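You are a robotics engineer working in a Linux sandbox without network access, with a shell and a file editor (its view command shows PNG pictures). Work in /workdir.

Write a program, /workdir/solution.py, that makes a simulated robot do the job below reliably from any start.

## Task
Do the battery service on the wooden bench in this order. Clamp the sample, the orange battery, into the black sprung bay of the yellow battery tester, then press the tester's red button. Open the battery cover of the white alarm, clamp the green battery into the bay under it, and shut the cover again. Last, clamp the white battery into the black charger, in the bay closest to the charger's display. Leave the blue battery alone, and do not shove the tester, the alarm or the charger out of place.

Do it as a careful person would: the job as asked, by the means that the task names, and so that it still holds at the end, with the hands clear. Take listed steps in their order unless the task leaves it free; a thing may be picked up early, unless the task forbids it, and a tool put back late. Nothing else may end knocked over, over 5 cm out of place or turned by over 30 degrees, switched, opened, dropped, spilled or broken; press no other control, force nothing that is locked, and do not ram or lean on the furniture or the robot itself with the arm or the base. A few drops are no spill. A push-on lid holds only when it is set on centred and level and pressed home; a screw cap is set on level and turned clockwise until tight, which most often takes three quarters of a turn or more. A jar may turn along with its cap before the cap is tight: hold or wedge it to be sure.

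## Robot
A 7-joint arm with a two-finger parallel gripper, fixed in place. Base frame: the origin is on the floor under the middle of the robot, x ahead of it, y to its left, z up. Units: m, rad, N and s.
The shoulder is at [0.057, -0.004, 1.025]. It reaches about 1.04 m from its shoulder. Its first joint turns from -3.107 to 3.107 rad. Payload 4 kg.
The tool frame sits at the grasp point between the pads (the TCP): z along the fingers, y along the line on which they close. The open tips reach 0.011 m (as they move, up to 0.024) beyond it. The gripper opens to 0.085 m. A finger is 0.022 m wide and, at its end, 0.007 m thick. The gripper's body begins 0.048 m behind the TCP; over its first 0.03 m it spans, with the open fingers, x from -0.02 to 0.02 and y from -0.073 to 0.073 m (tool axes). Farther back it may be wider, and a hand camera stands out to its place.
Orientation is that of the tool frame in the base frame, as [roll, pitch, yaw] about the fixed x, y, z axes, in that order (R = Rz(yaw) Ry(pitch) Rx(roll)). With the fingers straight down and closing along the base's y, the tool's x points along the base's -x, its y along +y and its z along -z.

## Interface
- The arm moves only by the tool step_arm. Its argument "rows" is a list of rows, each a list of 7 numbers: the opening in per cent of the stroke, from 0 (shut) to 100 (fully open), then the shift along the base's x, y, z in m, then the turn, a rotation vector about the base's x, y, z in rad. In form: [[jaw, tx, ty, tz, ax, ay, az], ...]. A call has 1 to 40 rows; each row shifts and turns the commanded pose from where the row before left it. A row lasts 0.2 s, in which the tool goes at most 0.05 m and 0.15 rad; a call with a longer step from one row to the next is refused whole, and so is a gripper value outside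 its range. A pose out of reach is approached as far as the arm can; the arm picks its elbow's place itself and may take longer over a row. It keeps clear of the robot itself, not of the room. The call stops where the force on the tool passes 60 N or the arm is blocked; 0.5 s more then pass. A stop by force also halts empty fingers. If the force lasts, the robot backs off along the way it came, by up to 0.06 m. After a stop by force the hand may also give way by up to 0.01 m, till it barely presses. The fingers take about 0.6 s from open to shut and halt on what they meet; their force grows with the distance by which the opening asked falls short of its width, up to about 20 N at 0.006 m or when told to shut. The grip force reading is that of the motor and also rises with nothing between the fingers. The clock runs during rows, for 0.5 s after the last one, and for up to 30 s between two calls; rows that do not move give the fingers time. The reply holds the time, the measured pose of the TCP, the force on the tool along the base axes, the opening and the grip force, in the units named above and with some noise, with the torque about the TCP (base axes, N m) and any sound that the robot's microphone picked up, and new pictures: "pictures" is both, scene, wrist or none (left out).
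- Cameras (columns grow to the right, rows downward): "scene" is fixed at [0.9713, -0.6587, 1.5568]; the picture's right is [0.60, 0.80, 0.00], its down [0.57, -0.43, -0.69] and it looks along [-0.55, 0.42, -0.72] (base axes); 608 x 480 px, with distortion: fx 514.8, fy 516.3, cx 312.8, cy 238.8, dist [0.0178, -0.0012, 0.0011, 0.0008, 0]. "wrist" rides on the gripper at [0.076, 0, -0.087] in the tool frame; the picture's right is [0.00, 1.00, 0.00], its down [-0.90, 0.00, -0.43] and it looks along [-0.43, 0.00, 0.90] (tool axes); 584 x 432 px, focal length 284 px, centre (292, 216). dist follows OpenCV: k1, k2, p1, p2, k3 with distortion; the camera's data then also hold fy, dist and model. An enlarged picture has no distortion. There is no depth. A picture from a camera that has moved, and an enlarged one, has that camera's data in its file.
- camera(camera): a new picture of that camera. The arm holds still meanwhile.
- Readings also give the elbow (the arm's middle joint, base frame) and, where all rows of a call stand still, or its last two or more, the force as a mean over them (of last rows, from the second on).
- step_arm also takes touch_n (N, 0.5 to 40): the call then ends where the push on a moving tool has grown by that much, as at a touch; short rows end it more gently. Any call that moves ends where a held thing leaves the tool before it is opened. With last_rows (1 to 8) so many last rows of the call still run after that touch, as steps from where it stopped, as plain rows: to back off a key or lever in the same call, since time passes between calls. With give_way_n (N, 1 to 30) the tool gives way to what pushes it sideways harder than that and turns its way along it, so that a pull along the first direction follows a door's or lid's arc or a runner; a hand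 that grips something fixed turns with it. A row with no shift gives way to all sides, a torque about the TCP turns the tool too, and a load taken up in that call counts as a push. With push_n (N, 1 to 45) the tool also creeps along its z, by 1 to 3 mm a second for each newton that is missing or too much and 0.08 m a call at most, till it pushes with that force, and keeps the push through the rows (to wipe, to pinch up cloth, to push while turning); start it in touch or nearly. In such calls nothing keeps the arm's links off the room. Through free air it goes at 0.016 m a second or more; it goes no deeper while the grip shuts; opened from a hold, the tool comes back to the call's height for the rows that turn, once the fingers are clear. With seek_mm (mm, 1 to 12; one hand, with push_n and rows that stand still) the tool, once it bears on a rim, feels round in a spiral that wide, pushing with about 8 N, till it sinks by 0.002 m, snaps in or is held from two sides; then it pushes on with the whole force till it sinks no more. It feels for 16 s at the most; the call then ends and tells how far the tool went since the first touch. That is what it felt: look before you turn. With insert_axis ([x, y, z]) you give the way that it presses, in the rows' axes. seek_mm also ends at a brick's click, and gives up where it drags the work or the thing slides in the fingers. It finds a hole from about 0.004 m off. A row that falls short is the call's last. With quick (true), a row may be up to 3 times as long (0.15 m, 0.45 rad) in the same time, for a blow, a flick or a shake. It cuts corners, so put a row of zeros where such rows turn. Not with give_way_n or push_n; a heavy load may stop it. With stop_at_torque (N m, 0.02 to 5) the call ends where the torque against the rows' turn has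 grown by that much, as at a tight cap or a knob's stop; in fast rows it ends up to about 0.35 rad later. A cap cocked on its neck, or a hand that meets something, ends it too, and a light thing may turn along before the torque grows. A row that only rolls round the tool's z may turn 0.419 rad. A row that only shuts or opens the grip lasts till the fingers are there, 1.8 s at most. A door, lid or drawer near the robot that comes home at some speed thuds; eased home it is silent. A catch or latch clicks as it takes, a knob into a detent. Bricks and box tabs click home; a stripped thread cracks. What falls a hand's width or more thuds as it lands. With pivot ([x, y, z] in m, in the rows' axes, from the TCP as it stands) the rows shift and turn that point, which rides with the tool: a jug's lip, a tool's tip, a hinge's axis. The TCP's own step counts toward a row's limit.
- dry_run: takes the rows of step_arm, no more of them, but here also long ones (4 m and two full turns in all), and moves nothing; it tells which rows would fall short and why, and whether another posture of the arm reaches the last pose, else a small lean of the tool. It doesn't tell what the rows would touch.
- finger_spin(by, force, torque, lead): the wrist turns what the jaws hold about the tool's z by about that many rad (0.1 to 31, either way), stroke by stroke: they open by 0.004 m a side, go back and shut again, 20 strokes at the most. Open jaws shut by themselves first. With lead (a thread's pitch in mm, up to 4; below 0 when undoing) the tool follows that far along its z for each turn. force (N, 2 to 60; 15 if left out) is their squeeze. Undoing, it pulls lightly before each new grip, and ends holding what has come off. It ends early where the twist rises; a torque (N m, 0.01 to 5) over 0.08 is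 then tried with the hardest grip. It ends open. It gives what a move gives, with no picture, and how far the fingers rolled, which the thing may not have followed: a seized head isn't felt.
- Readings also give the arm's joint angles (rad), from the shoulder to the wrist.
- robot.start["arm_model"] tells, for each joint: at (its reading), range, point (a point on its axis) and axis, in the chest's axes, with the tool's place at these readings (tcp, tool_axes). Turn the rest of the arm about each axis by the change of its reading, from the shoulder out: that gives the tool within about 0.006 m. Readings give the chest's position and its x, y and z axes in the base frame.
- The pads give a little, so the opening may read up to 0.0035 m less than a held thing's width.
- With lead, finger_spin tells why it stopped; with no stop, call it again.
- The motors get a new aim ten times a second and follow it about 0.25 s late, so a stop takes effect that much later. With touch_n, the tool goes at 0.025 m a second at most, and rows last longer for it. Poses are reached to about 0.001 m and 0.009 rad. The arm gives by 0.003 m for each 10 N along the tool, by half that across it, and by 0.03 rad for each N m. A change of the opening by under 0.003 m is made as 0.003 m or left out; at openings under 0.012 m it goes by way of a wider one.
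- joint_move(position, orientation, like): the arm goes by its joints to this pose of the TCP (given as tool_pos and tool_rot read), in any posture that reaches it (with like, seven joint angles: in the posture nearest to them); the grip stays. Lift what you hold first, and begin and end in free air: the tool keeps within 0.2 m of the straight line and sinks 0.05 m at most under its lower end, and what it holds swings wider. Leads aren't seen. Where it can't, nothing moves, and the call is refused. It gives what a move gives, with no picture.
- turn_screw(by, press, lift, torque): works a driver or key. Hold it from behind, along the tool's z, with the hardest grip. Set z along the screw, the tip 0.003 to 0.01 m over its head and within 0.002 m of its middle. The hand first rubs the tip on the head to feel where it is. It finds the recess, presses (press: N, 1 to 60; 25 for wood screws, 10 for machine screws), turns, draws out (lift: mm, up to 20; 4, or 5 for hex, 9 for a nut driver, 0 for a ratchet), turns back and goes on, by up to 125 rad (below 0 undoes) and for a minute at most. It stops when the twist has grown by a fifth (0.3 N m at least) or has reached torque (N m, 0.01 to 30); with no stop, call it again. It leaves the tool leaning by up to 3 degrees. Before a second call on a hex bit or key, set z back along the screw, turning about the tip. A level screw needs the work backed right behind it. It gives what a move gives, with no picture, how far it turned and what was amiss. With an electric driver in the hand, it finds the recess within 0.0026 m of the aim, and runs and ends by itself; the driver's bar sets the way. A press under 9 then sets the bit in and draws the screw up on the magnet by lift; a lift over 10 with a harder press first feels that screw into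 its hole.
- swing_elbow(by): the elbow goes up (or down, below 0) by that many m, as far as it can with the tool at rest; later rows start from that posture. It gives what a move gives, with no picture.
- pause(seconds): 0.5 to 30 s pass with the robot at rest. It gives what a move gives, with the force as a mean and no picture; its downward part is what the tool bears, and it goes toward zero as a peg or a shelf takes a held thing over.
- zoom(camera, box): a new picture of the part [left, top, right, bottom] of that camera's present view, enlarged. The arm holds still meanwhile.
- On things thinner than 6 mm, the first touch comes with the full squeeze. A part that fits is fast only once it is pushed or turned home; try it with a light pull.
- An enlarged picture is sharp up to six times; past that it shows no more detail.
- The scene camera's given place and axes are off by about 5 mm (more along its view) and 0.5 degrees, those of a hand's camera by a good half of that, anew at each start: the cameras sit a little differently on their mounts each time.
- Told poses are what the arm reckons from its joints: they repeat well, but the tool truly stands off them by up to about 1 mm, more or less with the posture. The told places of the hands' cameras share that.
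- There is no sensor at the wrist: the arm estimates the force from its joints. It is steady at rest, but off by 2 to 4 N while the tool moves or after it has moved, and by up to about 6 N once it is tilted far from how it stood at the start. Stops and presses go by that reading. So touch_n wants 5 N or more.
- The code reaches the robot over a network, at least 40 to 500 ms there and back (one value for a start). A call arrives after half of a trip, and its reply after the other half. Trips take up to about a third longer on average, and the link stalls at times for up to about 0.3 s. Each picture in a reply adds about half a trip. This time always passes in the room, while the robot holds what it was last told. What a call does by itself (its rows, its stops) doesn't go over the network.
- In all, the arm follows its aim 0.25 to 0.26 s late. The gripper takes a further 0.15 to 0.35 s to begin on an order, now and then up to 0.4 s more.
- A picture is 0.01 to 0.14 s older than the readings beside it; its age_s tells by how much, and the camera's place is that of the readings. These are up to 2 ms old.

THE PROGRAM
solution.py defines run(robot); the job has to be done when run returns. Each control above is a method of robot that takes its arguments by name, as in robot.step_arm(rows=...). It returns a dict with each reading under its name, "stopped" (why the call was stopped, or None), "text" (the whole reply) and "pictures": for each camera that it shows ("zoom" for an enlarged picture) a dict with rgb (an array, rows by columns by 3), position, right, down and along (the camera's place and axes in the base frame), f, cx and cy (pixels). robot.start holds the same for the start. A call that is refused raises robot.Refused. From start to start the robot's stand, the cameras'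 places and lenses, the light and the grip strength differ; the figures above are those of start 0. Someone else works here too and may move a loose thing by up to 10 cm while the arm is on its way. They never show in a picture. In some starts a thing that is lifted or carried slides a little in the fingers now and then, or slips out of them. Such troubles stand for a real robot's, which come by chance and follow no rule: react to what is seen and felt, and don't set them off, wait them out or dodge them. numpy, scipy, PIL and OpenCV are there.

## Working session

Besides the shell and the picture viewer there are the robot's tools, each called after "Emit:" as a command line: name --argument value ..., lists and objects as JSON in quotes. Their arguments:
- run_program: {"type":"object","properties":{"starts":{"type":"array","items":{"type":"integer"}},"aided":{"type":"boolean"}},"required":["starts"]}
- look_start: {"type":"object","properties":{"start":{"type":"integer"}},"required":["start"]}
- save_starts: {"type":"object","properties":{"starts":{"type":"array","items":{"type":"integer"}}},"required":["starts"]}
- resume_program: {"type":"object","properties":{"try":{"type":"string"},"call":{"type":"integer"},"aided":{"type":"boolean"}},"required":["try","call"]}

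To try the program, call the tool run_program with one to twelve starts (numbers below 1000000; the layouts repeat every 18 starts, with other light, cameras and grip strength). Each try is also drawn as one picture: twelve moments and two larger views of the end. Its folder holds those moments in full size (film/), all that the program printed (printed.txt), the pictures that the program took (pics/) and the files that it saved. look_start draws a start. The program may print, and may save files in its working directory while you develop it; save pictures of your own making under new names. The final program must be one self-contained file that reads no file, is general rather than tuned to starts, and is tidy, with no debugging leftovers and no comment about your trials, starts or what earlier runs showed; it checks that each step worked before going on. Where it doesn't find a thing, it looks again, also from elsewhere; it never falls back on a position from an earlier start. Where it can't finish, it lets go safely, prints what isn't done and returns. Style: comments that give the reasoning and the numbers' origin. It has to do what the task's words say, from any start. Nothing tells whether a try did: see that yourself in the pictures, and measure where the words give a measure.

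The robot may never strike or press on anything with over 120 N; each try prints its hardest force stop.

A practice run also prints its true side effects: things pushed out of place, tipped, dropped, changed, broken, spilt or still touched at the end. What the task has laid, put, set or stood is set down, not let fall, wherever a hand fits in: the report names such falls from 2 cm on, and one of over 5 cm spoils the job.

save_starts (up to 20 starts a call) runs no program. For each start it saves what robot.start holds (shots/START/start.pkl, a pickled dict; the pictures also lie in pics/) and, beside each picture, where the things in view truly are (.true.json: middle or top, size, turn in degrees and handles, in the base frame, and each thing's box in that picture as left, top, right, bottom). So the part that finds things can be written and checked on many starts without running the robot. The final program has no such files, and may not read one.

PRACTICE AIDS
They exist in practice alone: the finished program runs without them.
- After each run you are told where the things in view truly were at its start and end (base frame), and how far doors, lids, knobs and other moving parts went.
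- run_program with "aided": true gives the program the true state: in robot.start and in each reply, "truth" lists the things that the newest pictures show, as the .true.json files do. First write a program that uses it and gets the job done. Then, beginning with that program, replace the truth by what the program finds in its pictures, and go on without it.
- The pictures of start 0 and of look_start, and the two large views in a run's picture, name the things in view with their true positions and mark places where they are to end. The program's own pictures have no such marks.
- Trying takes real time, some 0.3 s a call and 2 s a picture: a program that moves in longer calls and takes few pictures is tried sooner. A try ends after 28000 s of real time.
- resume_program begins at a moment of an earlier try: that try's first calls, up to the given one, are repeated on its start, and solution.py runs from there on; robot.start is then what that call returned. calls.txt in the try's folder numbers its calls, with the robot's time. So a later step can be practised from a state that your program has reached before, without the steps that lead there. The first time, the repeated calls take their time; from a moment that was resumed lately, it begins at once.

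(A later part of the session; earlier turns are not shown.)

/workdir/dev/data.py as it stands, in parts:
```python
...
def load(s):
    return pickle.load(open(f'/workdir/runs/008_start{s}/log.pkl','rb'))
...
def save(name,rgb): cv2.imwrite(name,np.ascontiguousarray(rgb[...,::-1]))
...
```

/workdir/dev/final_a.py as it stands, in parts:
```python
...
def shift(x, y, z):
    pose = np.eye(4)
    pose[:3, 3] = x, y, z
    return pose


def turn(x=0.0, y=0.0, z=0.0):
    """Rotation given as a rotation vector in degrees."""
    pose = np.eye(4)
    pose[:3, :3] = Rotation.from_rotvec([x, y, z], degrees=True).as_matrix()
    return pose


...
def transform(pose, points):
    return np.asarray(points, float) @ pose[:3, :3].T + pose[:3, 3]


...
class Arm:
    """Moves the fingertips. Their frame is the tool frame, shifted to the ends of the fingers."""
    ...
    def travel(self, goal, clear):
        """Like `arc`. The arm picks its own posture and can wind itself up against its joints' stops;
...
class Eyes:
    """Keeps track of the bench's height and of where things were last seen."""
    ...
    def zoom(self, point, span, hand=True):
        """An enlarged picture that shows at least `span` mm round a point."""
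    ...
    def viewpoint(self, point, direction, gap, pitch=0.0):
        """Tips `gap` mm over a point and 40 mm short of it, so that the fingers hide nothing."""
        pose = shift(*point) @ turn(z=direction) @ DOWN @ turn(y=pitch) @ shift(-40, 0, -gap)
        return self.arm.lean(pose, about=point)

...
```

Emit:
run_program --starts '[68123,90210,204871,433906,618034,854321]'

```text
start 68123: the program ran to its end; ended at 369 s after 219 calls; force stops 0; side effects: none; picture: runs/031_start68123/film.png
truly, at the start (base frame, m): rechargeable battery middle [0.413, -0.237, 0.857], turned 135.0 degrees; battery tester bay top [0.447, -0.037, 0.866], turned 45.0 degrees; battery tester test button middle [0.492, -0.045, 0.868], slid to -0.0 (shut 0.0, open 0.002); alarm battery cover middle [0.352, -0.487, 0.882], turned to -0.0 degrees (shut 0.0, open 105.0); rechargeable battery middle [0.258, -0.293, 0.857], turned -45.0 degrees; alarm battery bay top [0.351, -0.485, 0.862], turned -135.0 degrees; rechargeable battery middle [0.336, -0.159, 0.857], turned 135.0 degrees; charger front bay top [0.643, -0.41, 0.87], turned -135.0 degrees; alarm test button middle [0.299, -0.465, 0.884], slid to -0.0 (shut 0.0, open 0.002); rechargeable battery middle [0.244, -0.209, 0.857], turned 135.0 degrees; carbon monoxide alarm middle [0.33, -0.465, 0.866], turned -135.0 degrees
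truly, at the end (base frame, m): rechargeable battery middle [0.449, -0.034, 0.873], turned -45.0 degrees; battery tester bay top [0.449, -0.035, 0.866], turned 44.0 degrees; battery tester test button middle [0.494, -0.044, 0.868], slid to -0.0 (shut 0.0, open 0.002); alarm battery cover middle [0.351, -0.49, 0.882], turned to -0.0 degrees (shut 0.0, open 105.0); alarm battery bay top [0.35, -0.488, 0.862], turned -135.0 degrees; rechargeable battery middle [0.643, -0.413, 0.877], turned 135.0 degrees; charger front bay top [0.643, -0.412, 0.87], turned -134.0 degrees; charger rear bay spring middle [0.685, -0.418, 0.876], slid to -0.0 (shut 0.0, open 0.002); battery charger middle [0.646, -0.416, 0.865], turned -134.0 degrees; brush washer ribbed disc middle [0.771, -0.297, 0.894], turned to -0.0 degrees (shut 0.0, open 360.0); toothbrush head middle [0.55, -0.543, 1.05], turned -135.0 degrees; brush washer power button middle [0.722, -0.248, 0.89], slid to -0.0 (shut 0.0, open 0.002); brush washer middle [0.762, -0.288, 0.898], turned -135.0 degrees; electric toothbrush middle [0.551, -0.545, 0.937], turned -135.0 degrees; battery charger cord middle [0.762, -0.494, 0.86]; battery charger plug middle [0.833, -0.529, 0.921], turned -135.0 degrees
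truly, parts that move: battery tester test button slides from 0 (shut) to 2 (open) mm: -0 at the start, -0 to 1.5 on the way, -0 at the end; alarm battery cover turns from 0 (shut) to 105 (open) degrees: -0 at the start, -0 to 105 on the way, -0 at the end; alarm test button slides from 0 (shut) to 2 (open) mm: -0 at the start, -0 to -0 on the way, -0 at the end; battery tester bay spring slides from 0 (shut) to 2 (open) mm: -0 at the start, -0 to -0 on the way, -0 at the end; brush washer power button slides from 0 (shut) to 2 (open) mm: -0 at the start, -0 to -0 on the way, -0 at the end; charger front bay spring slides from 0 (shut) to 2 (open) mm: -0 at the start, -0 to 1.6 on the way, 1.6 at the end; alarm battery bay spring slides from 0 (shut) to 2 (open) mm: -0 at the start, -0 to 1.4 on the way, 1.4 at the end; charger rear bay spring slides from 0 (shut) to 2 (open) mm: -0 at the start, -0 to -0 on the way, -0 at the end
The battery service is done.

start 90210: the program ran to its end; ended at 425 s after 226 calls; force stops 0; side effects: none; picture: runs/031_start90210/film.png
truly, at the start (base frame, m): rechargeable battery middle [0.449, -0.273, 0.857], turned 135.0 degrees; battery tester bay top [0.482, -0.072, 0.866], turned 45.0 degrees; battery tester test button middle [0.527, -0.081, 0.868], slid to -0.0 (shut 0.0, open 0.002); alarm battery cover middle [0.388, -0.522, 0.882], turned to -0.0 degrees (shut 0.0, open 105.0); rechargeable battery middle [0.294, -0.329, 0.857], turned -45.0 degrees; alarm battery bay top [0.386, -0.521, 0.862], turned -135.0 degrees; rechargeable battery middle [0.371, -0.195, 0.857], turned 135.0 degrees; charger front bay top [0.679, -0.446, 0.87], turned -135.0 degrees; battery tester middle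 [0.497, -0.087, 0.863], turned 45.0 degrees; rechargeable battery middle [0.279, -0.244, 0.857], turned 135.0 degrees; blusher brush middle [0.643, -0.134, 0.863], turned 50.0 degrees
truly, at the end (base frame, m): rechargeable battery middle [0.485, -0.07, 0.873], turned -46.0 degrees; battery tester bay top [0.485, -0.07, 0.866], turned 44.0 degrees; battery tester test button middle [0.53, -0.079, 0.868], slid to -0.0 (shut 0.0, open 0.002); alarm battery cover middle [0.391, -0.53, 0.882], turned to -0.0 degrees (shut 0.0, open 105.0); alarm battery bay top [0.389, -0.528, 0.862], turned -135.0 degrees; rechargeable battery middle [0.68, -0.447, 0.877], turned 135.0 degrees; charger front bay top [0.679, -0.446, 0.87], turned -135.0 degrees; charger rear bay spring middle [0.722, -0.453, 0.876], slid to -0.0 (shut 0.0, open 0.002); battery charger middle [0.682, -0.449, 0.865], turned -135.0 degrees; brush washer ribbed disc middle [0.806, -0.333, 0.894], turned to -0.0 degrees (shut 0.0, open 360.0); toothbrush head middle [0.585, -0.578, 1.05], turned -135.0 degrees; brush washer power button middle [0.757, -0.284, 0.89], slid to -0.0 (shut 0.0, open 0.002); brush washer middle [0.797, -0.324, 0.898], turned -135.0 degrees; electric toothbrush power button middle [0.576, -0.569, 0.957], slid to -0.0 (shut 0.0, open 0.002); electric toothbrush middle [0.587, -0.58, 0.937], turned -135.0 degrees; battery charger cord middle [0.798, -0.529, 0.86]
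truly, parts that move: battery tester test button slides from 0 (shut) to 2 (open) mm: -0 at the start, -0 to 1.7 on the way, -0 at the end; alarm battery cover turns from 0 (shut) to 105 (open) degrees: -0 at the start, -0 to 104.4 on the way, -0 at the end; battery tester bay spring slides from 0 (shut) to 2 (open) mm: -0 at the start, -0 to -0 on the way, -0 at the end; brush washer power button slides from 0 (shut) to 2 (open) mm: -0 at the start, -0 to -0 on the way, -0 at the end; alarm test button slides from 0 (shut) to 2 (open) mm: -0 at the start, -0 to -0 on the way, -0 at the end; charger front bay spring slides from 0 (shut) to 2 (open) mm: -0 at the start, -0 to -0 on the way, -0 at the end; steriliser box start button slides from 0 (shut) to 2 (open) mm: -0 at the start, -0 to -0 on the way, -0 at the end; electric toothbrush power button slides from 0 (shut) to 2 (open) mm: -0 at the start, -0 to -0 on the way, -0 at the end
The battery service is done.

start 204871: the program ran to its end; ended at 406 s after 226 calls; force stops 0; side effects: none; picture: runs/031_start204871/film.png
truly, at the start (base frame, m): rechargeable battery middle [0.413, -0.237, 0.857], turned 135.0 degrees; battery tester bay top [0.447, -0.037, 0.866], turned 45.0 degrees; battery tester test button middle [0.492, -0.045, 0.868], slid to -0.0 (shut 0.0, open 0.002); alarm battery cover middle [0.352, -0.487, 0.882], turned to -0.0 degrees (shut 0.0, open 105.0); rechargeable battery middle [0.258, -0.293, 0.857], turned -45.0 degrees; alarm battery bay top [0.351, -0.485, 0.862], turned -135.0 degrees; rechargeable battery middle [0.336, -0.159, 0.857], turned 135.0 degrees; charger front bay top [0.643, -0.41, 0.87], turned -135.0 degrees; battery tester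 middle [0.461, -0.051, 0.863], turned 45.0 degrees; rechargeable battery middle [0.244, -0.209, 0.857], turned 135.0 degrees; blusher brush middle [0.608, -0.099, 0.863], turned 50.0 degrees; foundation brush middle [0.651, -0.142, 0.86], turned 50.0 degrees; brush washer power button middle [0.722, -0.248, 0.89], slid to -0.0 (shut 0.0, open 0.002); toothbrush head middle [0.55, -0.543, 1.05], turned -135.0 degrees; alarm test button middle [0.299, -0.465, 0.884], slid to -0.0 (shut 0.0, open 0.002); carbon monoxide alarm middle [0.33, -0.465, 0.866], turned -135.0 degrees
truly, at the end (base frame, m): rechargeable battery middle [0.45, -0.034, 0.873], turned -45.0 degrees; battery tester bay top [0.45, -0.034, 0.866], turned 44.0 degrees; battery tester test button middle [0.495, -0.044, 0.868], slid to -0.0 (shut 0.0, open 0.002); alarm battery cover middle [0.351, -0.49, 0.882], turned to -0.0 degrees (shut 0.0, open 105.0); alarm battery bay top [0.35, -0.488, 0.862], turned -137.0 degrees; rechargeable battery middle [0.642, -0.413, 0.877], turned 135.0 degrees; charger front bay top [0.642, -0.412, 0.87], turned -135.0 degrees; charger rear bay spring middle [0.685, -0.419, 0.876], slid to -0.0 (shut 0.0, open 0.002); battery charger middle [0.645, -0.416, 0.865], turned -135.0 degrees; brush washer ribbed disc middle [0.771, -0.297, 0.894], turned to -0.0 degrees (shut 0.0, open 360.0); toothbrush head middle [0.55, -0.543, 1.05], turned -135.0 degrees; brush washer power button middle [0.722, -0.248, 0.89], slid to -0.0 (shut 0.0, open 0.002); brush washer middle [0.762, -0.288, 0.898], turned -135.0 degrees; electric toothbrush middle [0.551, -0.545, 0.937], turned -135.0 degrees; battery charger cord middle [0.762, -0.494, 0.86]; battery charger plug middle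 [0.833, -0.529, 0.921], turned -135.0 degrees
truly, parts that move: battery tester test button slides from 0 (shut) to 2 (open) mm: -0 at the start, -0 to 1.7 on the way, -0 at the end; alarm battery cover turns from 0 (shut) to 105 (open) degrees: -0 at the start, -0 to 105 on the way, -0 at the end; brush washer power button slides from 0 (shut) to 2 (open) mm: -0 at the start, -0 to -0 on the way, -0 at the end; alarm test button slides from 0 (shut) to 2 (open) mm: -0 at the start, -0 to -0 on the way, -0 at the end; battery tester bay spring slides from 0 (shut) to 2 (open) mm: -0 at the start, -0 to -0 on the way, -0 at the end; charger front bay spring slides from 0 (shut) to 2 (open) mm: -0 at the start, -0 to 1.5 on the way, 1.5 at the end; brush washer ribbed disc turns from 0 (shut) to 360 (open) degrees: -0 at the start, -0 to -0 on the way, -0 at the end; alarm battery bay spring slides from 0 (shut) to 2 (open) mm: -0 at the start, -0 to 1.6 on the way, 1.6 at the end
The battery service is done.

start 433906: the program ran to its end; ended at 425 s after 219 calls; force stops 0; side effects: none; picture: runs/031_start433906/film.png
truly, at the start (base frame, m): rechargeable battery middle [0.449, -0.273, 0.857], turned 135.0 degrees; battery tester bay top [0.482, -0.072, 0.866], turned 45.0 degrees; battery tester test button middle [0.527, -0.081, 0.868], slid to -0.0 (shut 0.0, open 0.002); alarm battery cover middle [0.388, -0.522, 0.882], turned to -0.0 degrees (shut 0.0, open 105.0); rechargeable battery middle [0.294, -0.329, 0.857], turned -45.0 degrees; alarm battery bay top [0.386, -0.521, 0.862], turned -135.0 degrees; rechargeable battery middle [0.371, -0.195, 0.857], turned 135.0 degrees; charger front bay top [0.679, -0.446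, 0.87], turned -135.0 degrees; battery tester middle [0.497, -0.087, 0.863], turned 45.0 degrees; rechargeable battery middle [0.279, -0.244, 0.857], turned 135.0 degrees; blusher brush middle [0.643, -0.134, 0.863], turned 50.0 degrees
truly, at the end (base frame, m): rechargeable battery middle [0.486, -0.069, 0.873], turned -46.0 degrees; battery tester bay top [0.486, -0.069, 0.866], turned 44.0 degrees; battery tester test button middle [0.531, -0.078, 0.868], slid to -0.0 (shut 0.0, open 0.002); alarm battery cover middle [0.386, -0.527, 0.882], turned to 0.0 degrees (shut 0.0, open 105.0); alarm battery bay top [0.385, -0.525, 0.862], turned -136.0 degrees; rechargeable battery middle [0.678, -0.446, 0.877], turned 134.0 degrees; charger front bay top [0.677, -0.446, 0.87], turned -134.0 degrees; charger rear bay spring middle [0.72, -0.452, 0.876], slid to -0.0 (shut 0.0, open 0.002); battery charger middle [0.681, -0.449, 0.865], turned -134.0 degrees; brush washer ribbed disc middle [0.806, -0.333, 0.894], turned to -0.0 degrees (shut 0.0, open 360.0); brush washer power button middle [0.757, -0.284, 0.89], slid to -0.0 (shut 0.0, open 0.002); toothbrush head middle [0.585, -0.578, 1.05], turned -135.0 degrees; brush washer middle [0.797, -0.324, 0.898], turned -135.0 degrees; electric toothbrush middle [0.587, -0.58, 0.937], turned -135.0 degrees; battery charger cord middle [0.797, -0.528, 0.86]; battery charger plug middle [0.868, -0.564, 0.921], turned -135.0 degrees
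truly, parts that move: battery tester test button slides from 0 (shut) to 2 (open) mm: -0 at the start, -0 to 1.1 on the way, -0 at the end; alarm battery cover turns from 0 (shut) to 105 (open) degrees: -0 at the start, -0 to 105 on the way, 0 at the end; battery tester bay spring slides from 0 (shut) to 2 (open) mm: -0 at the start, -0 to -0 on the way, -0 at the end; brush washer power button slides from 0 (shut) to 2 (open) mm: -0 at the start, -0 to -0 on the way, -0 at the end; alarm test button slides from 0 (shut) to 2 (open) mm: -0 at the start, -0 to -0 on the way, -0 at the end; charger front bay spring slides from 0 (shut) to 2 (open) mm: -0 at the start, -0 to -0 on the way, -0 at the end; steriliser box start button slides from 0 (shut) to 2 (open) mm: -0 at the start, -0 to -0 on the way, -0 at the end; electric toothbrush power button slides from 0 (shut) to 2 (open) mm: -0 at the start, -0 to -0 on the way, -0 at the end
The battery service is done.

start 618034: the program ran to its end; ended at 384 s after 222 calls; force stops 0; side effects: none; picture: runs/031_start618034/film.png
truly, at the start (base frame, m): rechargeable battery middle [0.413, -0.237, 0.857], turned 135.0 degrees; battery tester bay top [0.447, -0.037, 0.866], turned 45.0 degrees; battery tester test button middle [0.492, -0.045, 0.868], slid to -0.0 (shut 0.0, open 0.002); alarm battery cover middle [0.352, -0.487, 0.882], turned to -0.0 degrees (shut 0.0, open 105.0); rechargeable battery middle [0.258, -0.293, 0.857], turned -45.0 degrees; alarm battery bay top [0.351, -0.485, 0.862], turned -135.0 degrees; rechargeable battery middle [0.336, -0.159, 0.857], turned 135.0 degrees; charger front bay top [0.643, -0.41, 0.87], turned -135.0 degrees; alarm test button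 middle [0.299, -0.465, 0.884], slid to -0.0 (shut 0.0, open 0.002); rechargeable battery middle [0.244, -0.209, 0.857], turned 135.0 degrees; carbon monoxide alarm middle [0.33, -0.465, 0.866], turned -135.0 degrees
truly, at the end (base frame, m): rechargeable battery middle [0.449, -0.035, 0.873], turned -46.0 degrees; battery tester bay top [0.448, -0.036, 0.866], turned 44.0 degrees; battery tester test button middle [0.494, -0.045, 0.868], slid to -0.0 (shut 0.0, open 0.002); alarm battery cover middle [0.354, -0.491, 0.882], turned to -0.0 degrees (shut 0.0, open 105.0); rechargeable battery middle [0.642, -0.413, 0.877], turned 134.0 degrees; charger front bay top [0.642, -0.412, 0.87], turned -135.0 degrees; charger rear bay spring middle [0.685, -0.418, 0.876], slid to -0.0 (shut 0.0, open 0.002); battery charger middle [0.646, -0.415, 0.865], turned -135.0 degrees; brush washer ribbed disc middle [0.771, -0.297, 0.894], turned to -0.0 degrees (shut 0.0, open 360.0); toothbrush head middle [0.55, -0.543, 1.05], turned -135.0 degrees; brush washer power button middle [0.722, -0.248, 0.89], slid to -0.0 (shut 0.0, open 0.002); brush washer middle [0.762, -0.288, 0.898], turned -135.0 degrees; electric toothbrush middle [0.551, -0.545, 0.937], turned -135.0 degrees; battery charger cord middle [0.762, -0.494, 0.86]; battery charger plug middle [0.833, -0.529, 0.921], turned -135.0 degrees; toothbrush charger middle [0.551, -0.545, 0.866], turned -135.0 degrees
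truly, parts that move: battery tester test button slides from 0 (shut) to 2 (open) mm: -0 at the start, -0 to 1.8 on the way, -0 at the end; alarm battery cover turns from 0 (shut) to 105 (open) degrees: -0 at the start, -0 to 105 on the way, -0 at the end; alarm test button slides from 0 (shut) to 2 (open) mm: -0 at the start, -0 to -0 on the way, -0 at the end; battery tester bay spring slides from 0 (shut) to 2 (open) mm: -0 at the start, -0 to -0 on the way, -0 at the end; brush washer power button slides from 0 (shut) to 2 (open) mm: -0 at the start, -0 to -0 on the way, -0 at the end; charger front bay spring slides from 0 (shut) to 2 (open) mm: -0 at the start, -0 to 1.6 on the way, 1.6 at the end; brush washer ribbed disc turns from 0 (shut) to 360 (open) degrees: -0 at the start, -0 to -0 on the way, -0 at the end; alarm battery bay spring slides from 0 (shut) to 2 (open) mm: -0 at the start, -0 to 1.5 on the way, 1.5 at the end
The battery service is done.

start 854321: the program ran to its end; ended at 394 s after 231 calls; force stops 0; side effects: none; picture: runs/031_start854321/film.png
truly, at the start (base frame, m): rechargeable battery middle [0.449, -0.273, 0.857], turned 135.0 degrees; battery tester bay top [0.482, -0.072, 0.866], turned 45.0 degrees; battery tester test button middle [0.527, -0.081, 0.868], slid to -0.0 (shut 0.0, open 0.002); alarm battery cover middle [0.388, -0.522, 0.882], turned to -0.0 degrees (shut 0.0, open 105.0); rechargeable battery middle [0.294, -0.329, 0.857], turned -45.0 degrees; alarm battery bay top [0.386, -0.521, 0.862], turned -135.0 degrees; rechargeable battery middle [0.371, -0.195, 0.857], turned 135.0 degrees; charger front bay top [0.679, -0.446, 0.87], turned -135.0 degrees; rechargeable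 battery middle [0.279, -0.244, 0.857], turned 135.0 degrees; alarm test button middle [0.334, -0.5, 0.884], slid to -0.0 (shut 0.0, open 0.002); carbon monoxide alarm middle [0.366, -0.5, 0.866], turned -135.0 degrees
truly, at the end (base frame, m): rechargeable battery middle [0.484, -0.07, 0.873], turned -45.0 degrees; battery tester bay top [0.484, -0.071, 0.866], turned 44.0 degrees; battery tester test button middle [0.529, -0.08, 0.868], slid to -0.0 (shut 0.0, open 0.002); alarm battery cover middle [0.389, -0.526, 0.882], turned to -0.0 degrees (shut 0.0, open 105.0); alarm battery bay top [0.387, -0.525, 0.862], turned -136.0 degrees; rechargeable battery middle [0.68, -0.45, 0.877], turned 134.0 degrees; charger front bay top [0.679, -0.449, 0.87], turned -135.0 degrees; charger front bay spring middle [0.698, -0.43, 0.876], slid to 0.0015 (shut 0.0, open 0.002); charger rear bay spring middle [0.722, -0.456, 0.876], slid to -0.0 (shut 0.0, open 0.002); battery charger middle [0.683, -0.453, 0.865], turned -135.0 degrees; brush washer ribbed disc middle [0.806, -0.333, 0.894], turned to -0.0 degrees (shut 0.0, open 360.0); brush washer power button middle [0.757, -0.284, 0.89], slid to -0.0 (shut 0.0, open 0.002); brush washer middle [0.797, -0.324, 0.898], turned -135.0 degrees; toothbrush head middle [0.585, -0.578, 1.05], turned -135.0 degrees; electric toothbrush middle [0.587, -0.58, 0.937], turned -135.0 degrees; battery charger cord middle [0.798, -0.531, 0.86]
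truly, parts that move: battery tester test button slides from 0 (shut) to 2 (open) mm: -0 at the start, -0 to 1.7 on the way, -0 at the end; alarm battery cover turns from 0 (shut) to 105 (open) degrees: -0 at the start, -0 to 104.9 on the way, -0 at the end; alarm test button slides from 0 (shut) to 2 (open) mm: -0 at the start, -0 to -0 on the way, -0 at the end; battery tester bay spring slides from 0 (shut) to 2 (open) mm: -0 at the start, -0 to -0 on the way, -0 at the end; brush washer power button slides from 0 (shut) to 2 (open) mm: -0 at the start, -0 to -0 on the way, -0 at the end; charger front bay spring slides from 0 (shut) to 2 (open) mm: -0 at the start, -0 to 1.5 on the way, 1.5 at the end; steriliser box start button slides from 0 (shut) to 2 (open) mm: -0 at the start, -0 to -0 on the way, -0 at the end; electric toothbrush power button slides from 0 (shut) to 2 (open) mm: -0 at the start, -0 to -0 on the way, -0 at the end
The battery service is done.
```

```bash
cd /workdir && ls runs/031_start90210 runs/031_start90210/pics | head -120; cat dev/mont.py; sed -n 1,240p runs/031_start90210/calls.txt | cut -c1-110 | grep -n -E "zoom|camera" | head -80
```

```text
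runs/031_start90210:
calls.txt
film
film.png
pics
printed.txt
solution.py

runs/031_start90210/pics:
000_scene.json
000_scene.png
000_wrist.json
000_wrist.png
001_wrist.json
001_wrist.png
006_wrist.json
006_wrist.png
007_zoom.json
007_zoom.png
010_zoom.json
010_zoom.png
013_zoom.json
013_zoom.png
016_zoom.json
016_zoom.png
018_zoom.json
018_zoom.png
022_wrist.json
022_wrist.png
023_zoom.json
023_zoom.png
024_zoom.json
024_zoom.png
025_zoom.json
025_zoom.png
026_zoom.json
026_zoom.png
028_zoom.json
028_zoom.png
030_zoom.json
030_zoom.png
031_zoom.json
031_zoom.png
033_wrist.json
033_wrist.png
034_zoom.json
034_zoom.png
036_zoom.json
036_zoom.png
037_zoom.json
037_zoom.png
038_zoom.json
038_zoom.png
039_zoom.json
039_zoom.png
041_zoom.json
041_zoom.png
044_wrist.json
044_wrist.png
045_zoom.json
045_zoom.png
046_zoom.json
046_zoom.png
048_zoom.json
048_zoom.png
050_wrist.json
050_wrist.png
051_zoom.json
051_zoom.png
055_zoom.json
055_zoom.png
058_zoom.json
058_zoom.png
073_zoom.json
073_zoom.png
074_zoom.json
074_zoom.png
085_zoom.json
085_zoom.png
086_zoom.json
086_zoom.png
104_zoom.json
104_zoom.png
105_zoom.json
105_zoom.png
107_zoom.json
107_zoom.png
118_zoom.json
118_zoom.png
119_zoom.json
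119_zoom.png
131_zoom.json
131_zoom.png
132_zoom.json
132_zoom.png
139_zoom.json
139_zoom.png
140_zoom.json
140_zoom.png
142_zoom.json
142_zoom.png
146_zoom.json
146_zoom.png
159_zoom.json
159_zoom.png
160_zoom.json
160_zoom.png
170_zoom.json
170_zoom.png
172_zoom.json
172_zoom.png
189_zoom.json
189_zoom.png
190_zoom.json
190_zoom.png
193_zoom.json
193_zoom.png
194_zoom.json
194_zoom.png
200_zoom.json
import sys
from PIL import Image, ImageDraw
out=sys.argv[1]; cols=int(sys.argv[2]); fs=sys.argv[3:]
ims=[Image.open(f).convert('RGB') for f in fs]
w=max(i.size[0] for i in ims); h=max(i.size[1] for i in ims)
M=Image.new('RGB',(w*cols,h*((len(ims)+cols-1)//cols)))
for i,im in enumerate(ims):
    M.paste(im,(w*(i%cols),h*(i//cols)))
    ImageDraw.Draw(M).text((w*(i%cols)+3,h*(i//cols)+3),'/'.join(fs[i].split('/')[-3:]),fill=(0,255,255))
M.save(out)
1:1 0.1 s camera
5:5 11.9 s camera
6:6 34.2 s zoom
8:8 38.0 s zoom
10:10 43.8 s zoom
12:12 48.8 s zoom
14:14 53.8 s zoom
16:16 60.4 s camera
17:17 63.7 s zoom
18:18 64.3 s zoom
19:19 65.0 s zoom
20:20 70.8 s zoom
21:21 81.7 s zoom
22:22 82.4 s zoom
23:23 83.2 s zoom
25:25 86.7 s camera
26:26 88.4 s zoom
27:27 90.6 s zoom
28:28 91.2 s zoom
29:29 91.8 s zoom
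30:30 97.6 s zoom
31:31 103.5 s zoom
33:33 107.0 s camera
34:34 108.8 s zoom
35:35 109.4 s zoom
36:36 110.0 s zoom
38:38 113.8 s camera
39:39 115.5 s zoom
41:41 122.5 s zoom
44:44 127.5 s zoom
56:56 147.4 s zoom
57:57 148.1 s zoom
67:67 161.6 s zoom
68:68 162.2 s zoom
83:83 186.7 s zoom
84:84 187.3 s zoom
86:86 189.1 s zoom
95:95 206.1 s zoom
96:96 206.7 s zoom
107:107 225.1 s zoom
108:108 225.8 s zoom
114:114 240.0 s zoom
115:115 240.6 s zoom
117:117 245.5 s zoom
120:120 250.1 s zoom
132:132 269.6 s zoom
133:133 270.3 s zoom
143:143 283.6 s zoom
144:144 284.3 s zoom
160:160 312.7 s zoom
161:161 313.4 s zoom
163:163 318.1 s zoom
164:164 318.7 s zoom
170:170 330.7 s zoom
171:171 331.4 s zoom
178:178 346.9 s zoom
179:179 347.5 s zoom
181:181 352.4 s zoom
184:184 356.9 s zoom
196:196 376.9 s zoom
197:197 377.5 s zoom
207:207 390.9 s zoom
208:208 391.5 s zoom
223:223 420.8 s zoom
224:224 421.4 s zoom
```

View /workdir/runs/031_start90210/film.png

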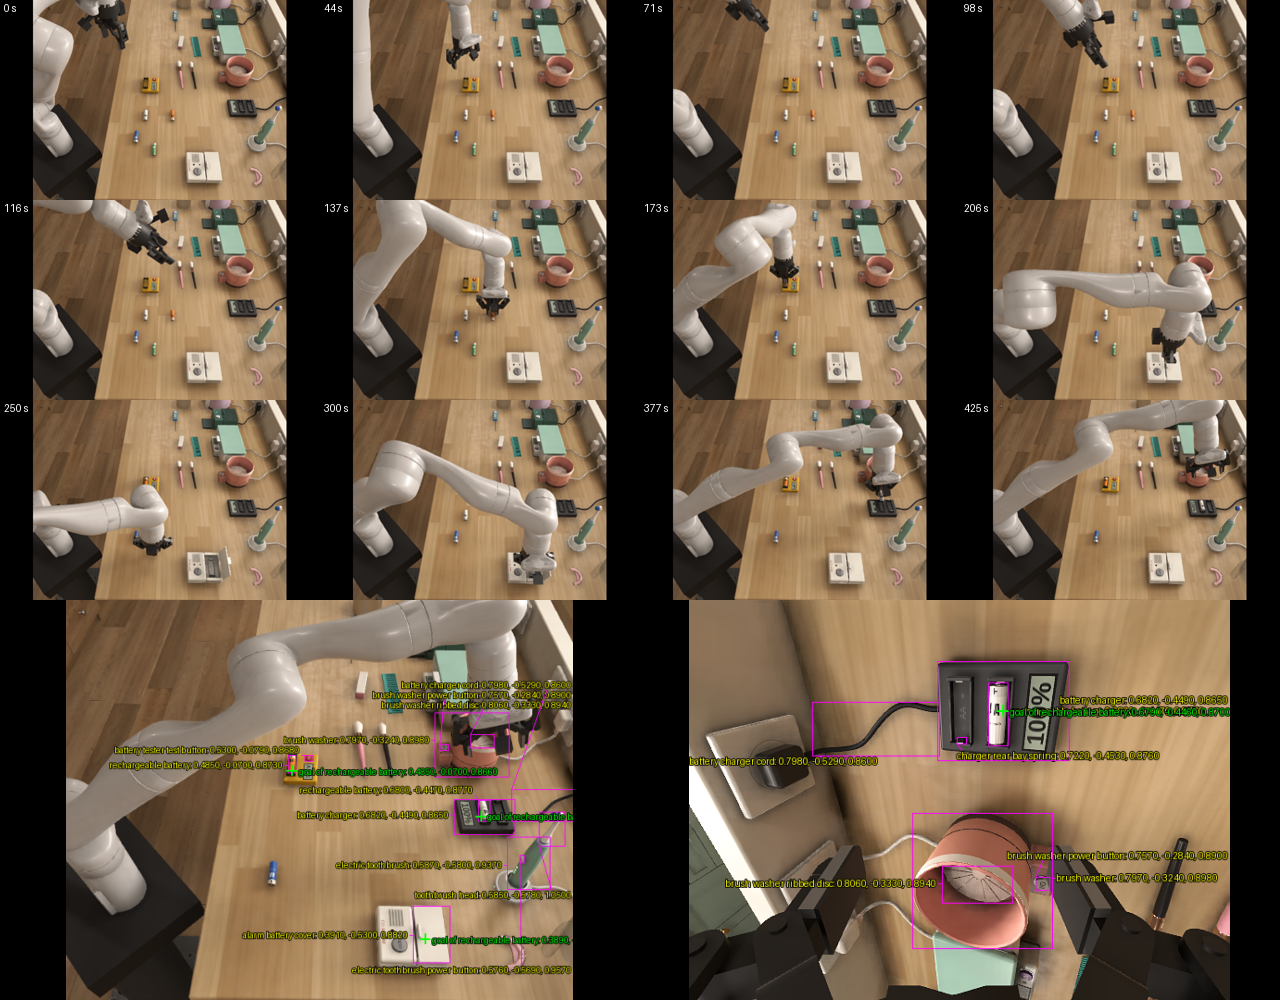

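```bash
cd /workdir && cat runs/031_start90210/pics/160_zoom.json; echo; cat > /tmp/bays.py <<'E'
import sys, glob, json, numpy as np
from PIL import Image, ImageDraw
# the last in-bay close-up (span 70 mm, level with the bay) of each device in each try
BAYS={'tester':[(0.447,-0.037),(0.482,-0.072)],'alarm':[(0.351,-0.485),(0.386,-0.521)],'charger':[(0.643,-0.41),(0.679,-0.446)]}
out=sys.argv[1]; runs=sys.argv[2:]
rows=[]
for r in runs:
    cands=[]
    for j in sorted(glob.glob(r+'/pics/*_zoom.json')):
        d=json.load(open(j)); d=d.get('camera',d)
        p=np.array(d['position']); R=np.array([d['right'],d['down'],d['along']]).T
        im=Image.open(j[:-5]+'.png'); w,h=im.size
        ray=R@np.array([(w/2-d['cx'])/d['f'],(h/2-d['cy'])/d['f'],1]); t=(0.876-p[2])/ray[2]
        c=p+t*ray; span=h/d['f']*t*1000
        cands.append((j[:-5]+'.png',c,span))
    rows.append((r,cands))
import pickle; pickle.dump(rows,open('/tmp/cands.pkl','wb'))
for f,c,s in rows[0][1]: print(f[-12:],c.round(3),round(s))
E
python /tmp/bays.py /tmp/a.png runs/031_start90210 runs/030_* runs/031_* | tail -32
```

```text
{"position": [0.3424, -0.5266, 1.0208], "right": [-0.7034, 0.7108, 0.0032], "down": [0.642, 0.6333, 0.4323], "along": [0.3052, 0.3061, -0.9017], "f": 727.9, "cx": 302.2, "cy": 132.0, "age_s": 0.081}
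086_zoom.png [ 0.481 -0.068  0.876] 70
104_zoom.png [ 0.498 -0.082  0.876] 127
105_zoom.png [ 0.482 -0.068  0.876] 70
107_zoom.png [ 0.499 -0.081  0.876] 128
118_zoom.png [ 0.367 -0.496  0.876] 183
119_zoom.png [ 0.392 -0.521  0.876] 141
131_zoom.png [ 0.366 -0.496  0.876] 182
132_zoom.png [ 0.392 -0.522  0.876] 141
139_zoom.png [ 0.367 -0.496  0.876] 182
140_zoom.png [ 0.393 -0.523  0.876] 141
142_zoom.png [ 0.295 -0.324  0.876] 75
146_zoom.png [ 0.297 -0.322  0.876] 73
159_zoom.png [ 0.377 -0.495  0.876] 189
160_zoom.png [ 0.409 -0.464  0.876] 101
170_zoom.png [ 0.373 -0.499  0.876] 185
172_zoom.png [ 0.386 -0.522  0.876] 68
189_zoom.png [ 0.37  -0.498  0.876] 184
190_zoom.png [ 0.389 -0.526  0.876] 68
193_zoom.png [ 0.368 -0.502  0.876] 182
194_zoom.png [ 0.394 -0.527  0.876] 141
200_zoom.png [ 0.368 -0.502  0.876] 183
201_zoom.png [ 0.394 -0.528  0.876] 141
209_zoom.png [ 0.369 -0.502  0.876] 182
210_zoom.png [ 0.395 -0.53   0.876] 140
212_zoom.png [ 0.371 -0.197  0.876] 75
215_zoom.png [ 0.369 -0.199  0.876] 73
228_zoom.png [ 0.682 -0.447  0.876] 153
230_zoom.png [ 0.719 -0.413  0.876] 96
240_zoom.png [ 0.682 -0.448  0.876] 153
241_zoom.png [ 0.682 -0.444  0.876] 72
258_zoom.png [ 0.681 -0.448  0.876] 154
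259_zoom.png [ 0.683 -0.445  0.876] 72
```

```bash
cd /workdir && cat > /tmp/bays2.py <<'E'
import pickle, numpy as np
from PIL import Image, ImageDraw
BAYS={'tester':[(0.447,-0.037),(0.482,-0.072)],'alarm':[(0.351,-0.485),(0.386,-0.521)],'charger':[(0.643,-0.41),(0.679,-0.446)]}
rows=pickle.load(open('/tmp/cands.pkl','rb'))[1:]
W,H=292,216
for k in (0,1):
    part=rows[6*k:6*k+6]
    M=Image.new('RGB',(W*6,H*3))
    for i,(r,c) in enumerate(part):
        for j,(n,ps) in enumerate(BAYS.items()):
            ok=[f for f,p,s in c if 64<s<78 and min(np.hypot(*(p[:2]-q)) for q in ps)<0.016]
            f=ok[-1]
            M.paste(Image.open(f).convert('RGB').resize((W,H),Image.LANCZOS),(W*i,H*j))
            ImageDraw.Draw(M).text((W*i+3,H*j+3),r.split('/')[-1]+' '+f[-12:-9]+' n=%d'%len(ok),fill=(0,255,255))
    M.save('/tmp/bays%d.png'%k)
E
python /tmp/bays2.py
```

```text
Traceback (most recent call last):
  File "/tmp/bays2.py", line 12, in <module>
    f=ok[-1]
      ~~^^^^
IndexError: list index out of range
```

View /tmp/bays0.png

```text
The path /tmp/bays0.png does not exist. Please provide a valid path.
```

View /tmp/bays1.png

```text
The path /tmp/bays1.png does not exist. Please provide a valid path.
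```

```bash
cd /workdir && python - <<'E'
import pickle, numpy as np
rows=pickle.load(open('/tmp/cands.pkl','rb'))[1:]
for r,c in rows:
    print(r,[ (f[-12:-9],tuple(p[:2].round(3).tolist())) for f,p,s in c if 64<s<73.5][-9:])
E
```

```text
runs/030_start15303 [('047', (0.513, -0.279)), ('075', (0.556, -0.067)), ('094', (0.557, -0.067)), ('136', (0.37, -0.322)), ('161', (0.451, -0.523)), ('178', (0.452, -0.525)), ('203', (0.434, -0.2)), ('228', (0.747, -0.449)), ('246', (0.747, -0.45))]
runs/030_start28806 [('074', (0.557, -0.071)), ('094', (0.557, -0.071)), ('159', (0.449, -0.522)), ('177', (0.452, -0.525)), ('228', (0.747, -0.445)), ('245', (0.746, -0.446))]
runs/030_start31417 [('053', (0.407, -0.24)), ('076', (0.451, -0.033)), ('104', (0.451, -0.033)), ('146', (0.266, -0.288)), ('171', (0.348, -0.486)), ('189', (0.35, -0.487)), ('240', (0.641, -0.409)), ('258', (0.642, -0.409))]
runs/030_start46658 [('110', (0.488, -0.07)), ('148', (0.3, -0.326)), ('152', (0.303, -0.323)), ('176', (0.383, -0.523)), ('194', (0.385, -0.527)), ('215', (0.367, -0.198)), ('218', (0.364, -0.2)), ('242', (0.678, -0.446)), ('259', (0.678, -0.446))]
runs/030_start52369 [('078', (0.449, -0.036)), ('106', (0.447, -0.033)), ('167', (0.347, -0.487)), ('184', (0.348, -0.488)), ('249', (0.642, -0.41))]
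runs/030_start7002 [('051', (0.518, -0.279)), ('077', (0.553, -0.067)), ('096', (0.554, -0.066)), ('139', (0.368, -0.321)), ('165', (0.456, -0.524)), ('183', (0.458, -0.527)), ('207', (0.44, -0.201)), ('228', (0.754, -0.449)), ('246', (0.757, -0.454))]
runs/031_start204871 [('057', (0.408, -0.244)), ('085', (0.446, -0.032)), ('106', (0.447, -0.031)), ('148', (0.261, -0.286)), ('173', (0.346, -0.488)), ('191', (0.347, -0.49)), ('215', (0.33, -0.167)), ('241', (0.642, -0.415)), ('258', (0.643, -0.415))]
runs/031_start433906 [('086', (0.487, -0.071)), ('105', (0.489, -0.069)), ('171', (0.384, -0.525)), ('185', (0.382, -0.526))]
runs/031_start618034 [('080', (0.447, -0.036)), ('099', (0.448, -0.036)), ('166', (0.351, -0.486)), ('185', (0.353, -0.489)), ('235', (0.646, -0.411)), ('252', (0.646, -0.411))]
runs/031_start68123 [('079', (0.446, -0.033)), ('098', (0.446, -0.033)), ('163', (0.349, -0.489)), ('182', (0.349, -0.489)), ('231', (0.644, -0.413)), ('247', (0.644, -0.413))]
runs/031_start854321 [('057', (0.445, -0.279)), ('083', (0.48, -0.072)), ('103', (0.481, -0.072)), ('145', (0.295, -0.325)), ('171', (0.385, -0.523)), ('190', (0.386, -0.525)), ('214', (0.368, -0.201)), ('239', (0.681, -0.447)), ('262', (0.682, -0.451))]
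runs/031_start90210 [('058', (0.446, -0.276)), ('086', (0.481, -0.068)), ('105', (0.482, -0.068)), ('146', (0.297, -0.322)), ('172', (0.386, -0.522)), ('190', (0.389, -0.526)), ('215', (0.369, -0.199)), ('241', (0.682, -0.444)), ('259', (0.683, -0.445))]
```

```bash
cd /workdir && sed -i "s/(0.482,-0.072)\]/(0.482,-0.072),(0.553,-0.069)]/; s/(0.386,-0.521)\]/(0.386,-0.521),(0.455,-0.524)]/; s/(0.679,-0.446)\]/(0.679,-0.446),(0.75,-0.448)]/; s/64<s<78/62<s<82/" /tmp/bays2.py && python /tmp/bays2.py
```

```text
(no output)
```

View /tmp/bays0.png

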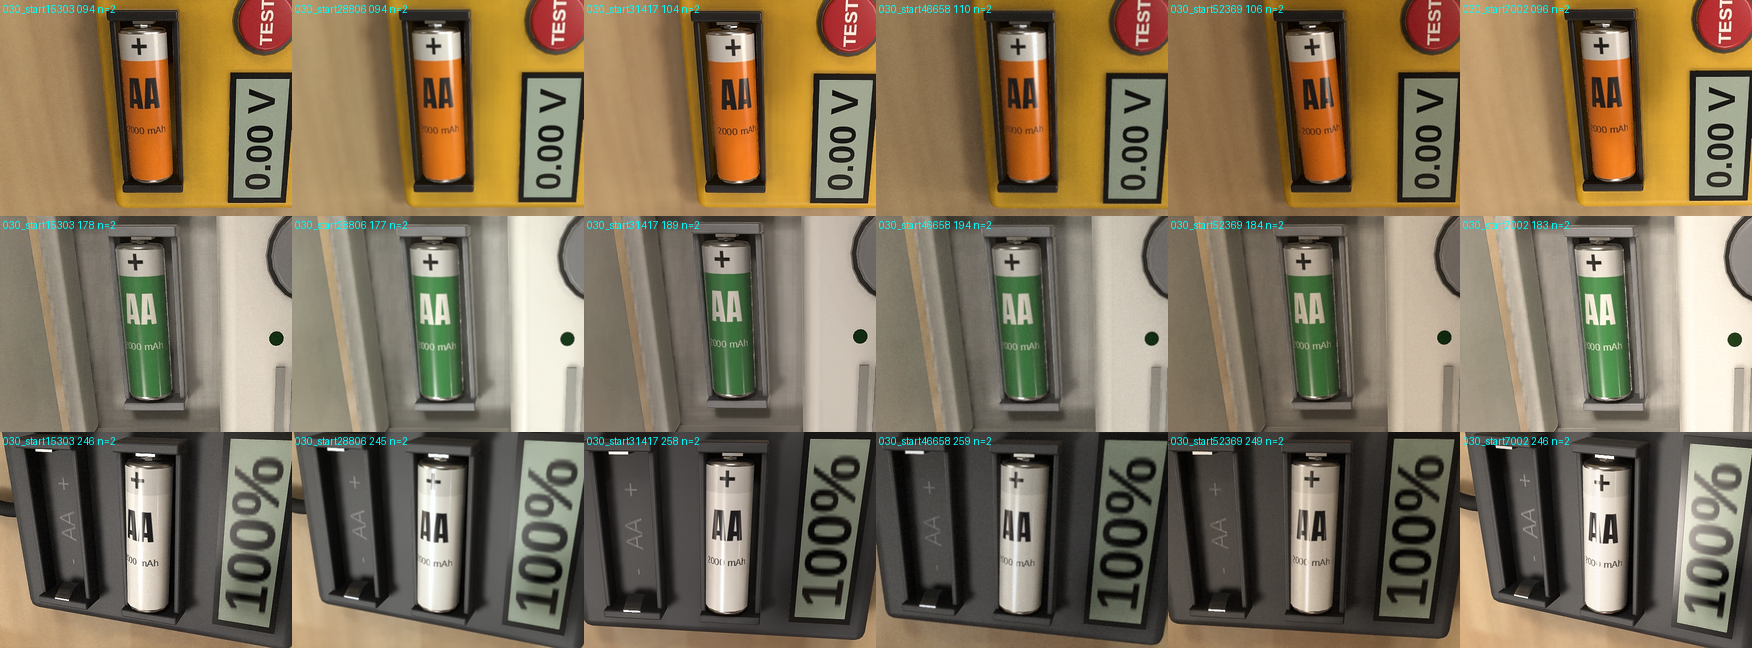

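View /tmp/bays1.png

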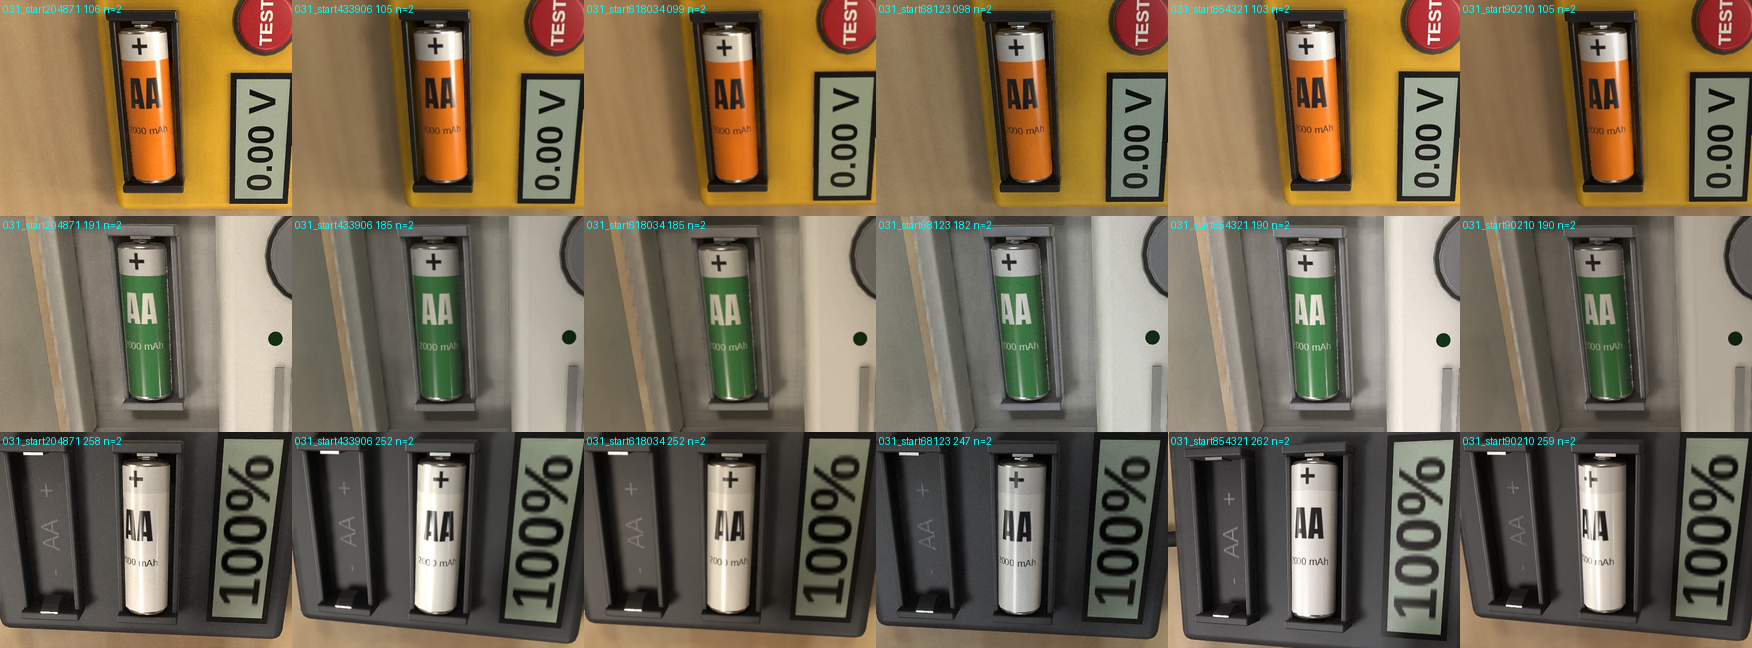

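```bash
cd /workdir && tail -3 runs/031_start90210/calls.txt && cp dev/final_a.py solution.py && cat >> solution.py <<'E'


def run(robot):
    arm = Arm(robot)
    eyes = Eyes(robot, arm)
    eyes.bench = 850.0
    for name, (x, y, z, h) in (("charger", (679, -446, 870, -135)), ("tester", (485, -70, 866, 44))):
        bay = shift(x, y, z) @ turn(z=h)
        for side in (0, 180, 90):
            for hh in (h, ):
                p = transform(bay, (0, 0, 8))
                try:
                    arm.travel(eyes.viewpoint(p, hh + side, 70), 850 + 150)
                except robot.Refused as e:
                    print("refused", e)
                    continue
                eyes.zoom(p, 90)
                r = robot.camera(camera="wrist")
                print(name, side, [t for t in r.get("truth", []) if "spring" in str(t)])
            if name == "charger":
                break
E
```

```text
224 421.4 s zoom
225 423.2 s step_arm
226 424.8 s step_arm
```

Emit:
resume_program --try "031_start90210" --call 226 --aided true

```text
start 90210: the program ran to its end; ended at 457 s after 14 calls; force stops 0; side effects: none; picture: runs/032_start90210/film.png
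truly, at the start (base frame, m): rechargeable battery middle [0.449, -0.273, 0.857], turned 135.0 degrees; battery tester bay top [0.482, -0.072, 0.866], turned 45.0 degrees; battery tester test button middle [0.527, -0.081, 0.868], slid to -0.0 (shut 0.0, open 0.002); alarm battery cover middle [0.388, -0.522, 0.882], turned to -0.0 degrees (shut 0.0, open 105.0); rechargeable battery middle [0.294, -0.329, 0.857], turned -45.0 degrees; alarm battery bay top [0.386, -0.521, 0.862], turned -135.0 degrees; rechargeable battery middle [0.371, -0.195, 0.857], turned 135.0 degrees; charger front bay top [0.679, -0.446, 0.87], turned -135.0 degrees; battery tester middle [0.497, -0.087, 0.863], turned 45.0 degrees; rechargeable battery middle [0.279, -0.244, 0.857], turned 135.0 degrees; blusher brush middle [0.643, -0.134, 0.863], turned 50.0 degrees
truly, at the end (base frame, m): rechargeable battery middle [0.485, -0.07, 0.873], turned -46.0 degrees; battery tester bay top [0.485, -0.07, 0.866], turned 44.0 degrees; battery tester test button middle [0.53, -0.079, 0.868], slid to -0.0 (shut 0.0, open 0.002); alarm battery cover middle [0.391, -0.53, 0.882], turned to -0.0 degrees (shut 0.0, open 105.0); alarm battery bay top [0.389, -0.528, 0.862], turned -135.0 degrees; rechargeable battery middle [0.68, -0.447, 0.877], turned 135.0 degrees; charger front bay top [0.679, -0.446, 0.87], turned -135.0 degrees; battery tester bay spring middle [0.465, -0.089, 0.872], slid to 0.0014 (shut 0.0, open 0.002); battery tester middle [0.499, -0.085, 0.863], turned 44.0 degrees; blusher brush middle [0.643, -0.134, 0.863], turned 50.0 degrees; foundation brush middle [0.686, -0.177, 0.86], turned 50.0 degrees; rechargeable battery middle [0.279, -0.244, 0.857], turned 135.0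 degrees; brush washer power button middle [0.757, -0.284, 0.89], slid to -0.0 (shut 0.0, open 0.002); nail buffer middle [0.813, 0.021, 0.861], turned 37.0 degrees; comb middle [0.856, -0.05, 0.852], turned 48.0 degrees; brush washer middle [0.797, -0.324, 0.898], turned -135.0 degrees
truly, parts that move: battery tester test button slides from 0 (shut) to 2 (open) mm: -0 at the start, -0 to 1.7 on the way, -0 at the end; alarm battery cover turns from 0 (shut) to 105 (open) degrees: -0 at the start, -0 to 104.4 on the way, -0 at the end; brush washer power button slides from 0 (shut) to 2 (open) mm: -0 at the start, -0 to -0 on the way, -0 at the end; alarm test button slides from 0 (shut) to 2 (open) mm: -0 at the start, -0 to -0 on the way, -0 at the end; steriliser box start button slides from 0 (shut) to 2 (open) mm: -0 at the start, -0 to -0 on the way, -0 at the end; brush washer ribbed disc turns from 0 (shut) to 360 (open) degrees: -0 at the start, -0 to -0 on the way, -0 at the end; electric toothbrush power button slides from 0 (shut) to 2 (open) mm: -0 at the start, -0 to -0 on the way, -0 at the end; charger rear bay spring slides from 0 (shut) to 2 (open) mm: -0 at the start, -0 to -0 on the way, -0 at the end
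charger 0 [{'name': 'charger front bay spring', 'centre': [0.698, -0.427, 0.876], 'moves': 'slides', 'axis': [0.71, 0.71, 0.0], 'now': 0.0014, 'shut_open': [0.0, 0.002]}, {'name': 'charger rear bay spring', 'centre': [0.722, -0.453, 0.876], 'moves': 'slides', 'axis': [0.71, 0.71, 0.0], 'now': -0.0, 'shut_open': [0.0, 0.002]}]
tester 0 [{'name': 'battery tester bay spring', 'centre': [0.465, -0.089, 0.872], 'moves': 'slides', 'axis': [-0.72, -0.7, 0.0], 'now': 0.0014, 'shut_open': [0.0, 0.002]}]
tester 180 [{'name': 'battery tester bay spring', 'centre': [0.465, -0.089, 0.872], 'moves': 'slides', 'axis': [-0.72, -0.7, 0.0], 'now': 0.0014, 'shut_open': [0.0, 0.002]}]
tester 90 [{'name': 'battery tester bay spring', 'centre': [0.465, -0.089, 0.872], 'moves': 'slides', 'axis': [-0.72, -0.7, 0.0], 'now': 0.0014, 'shut_open': [0.0, 0.002]}]
```

```bash
cd /workdir && cp dev/final_a.py solution.py && md5sum solution.py runs/031_start90210/solution.py runs/030_start7002/solution.py && python -m py_compile solution.py && ls runs/032_start90210/pics/*zoom.png && python dev/mont.py /tmp/a.png 2 $(ls runs/032_start90210/pics/*zoom.png | tail -4)
```

```text
4cf38c7a5c9bbad66189573218dcdf00  solution.py
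4cf38c7a5c9bbad66189573218dcdf00  runs/031_start90210/solution.py
4cf38c7a5c9bbad66189573218dcdf00  runs/030_start7002/solution.py
runs/032_start90210/pics/265_zoom.png
runs/032_start90210/pics/268_zoom.png
runs/032_start90210/pics/272_zoom.png
runs/032_start90210/pics/276_zoom.png
```

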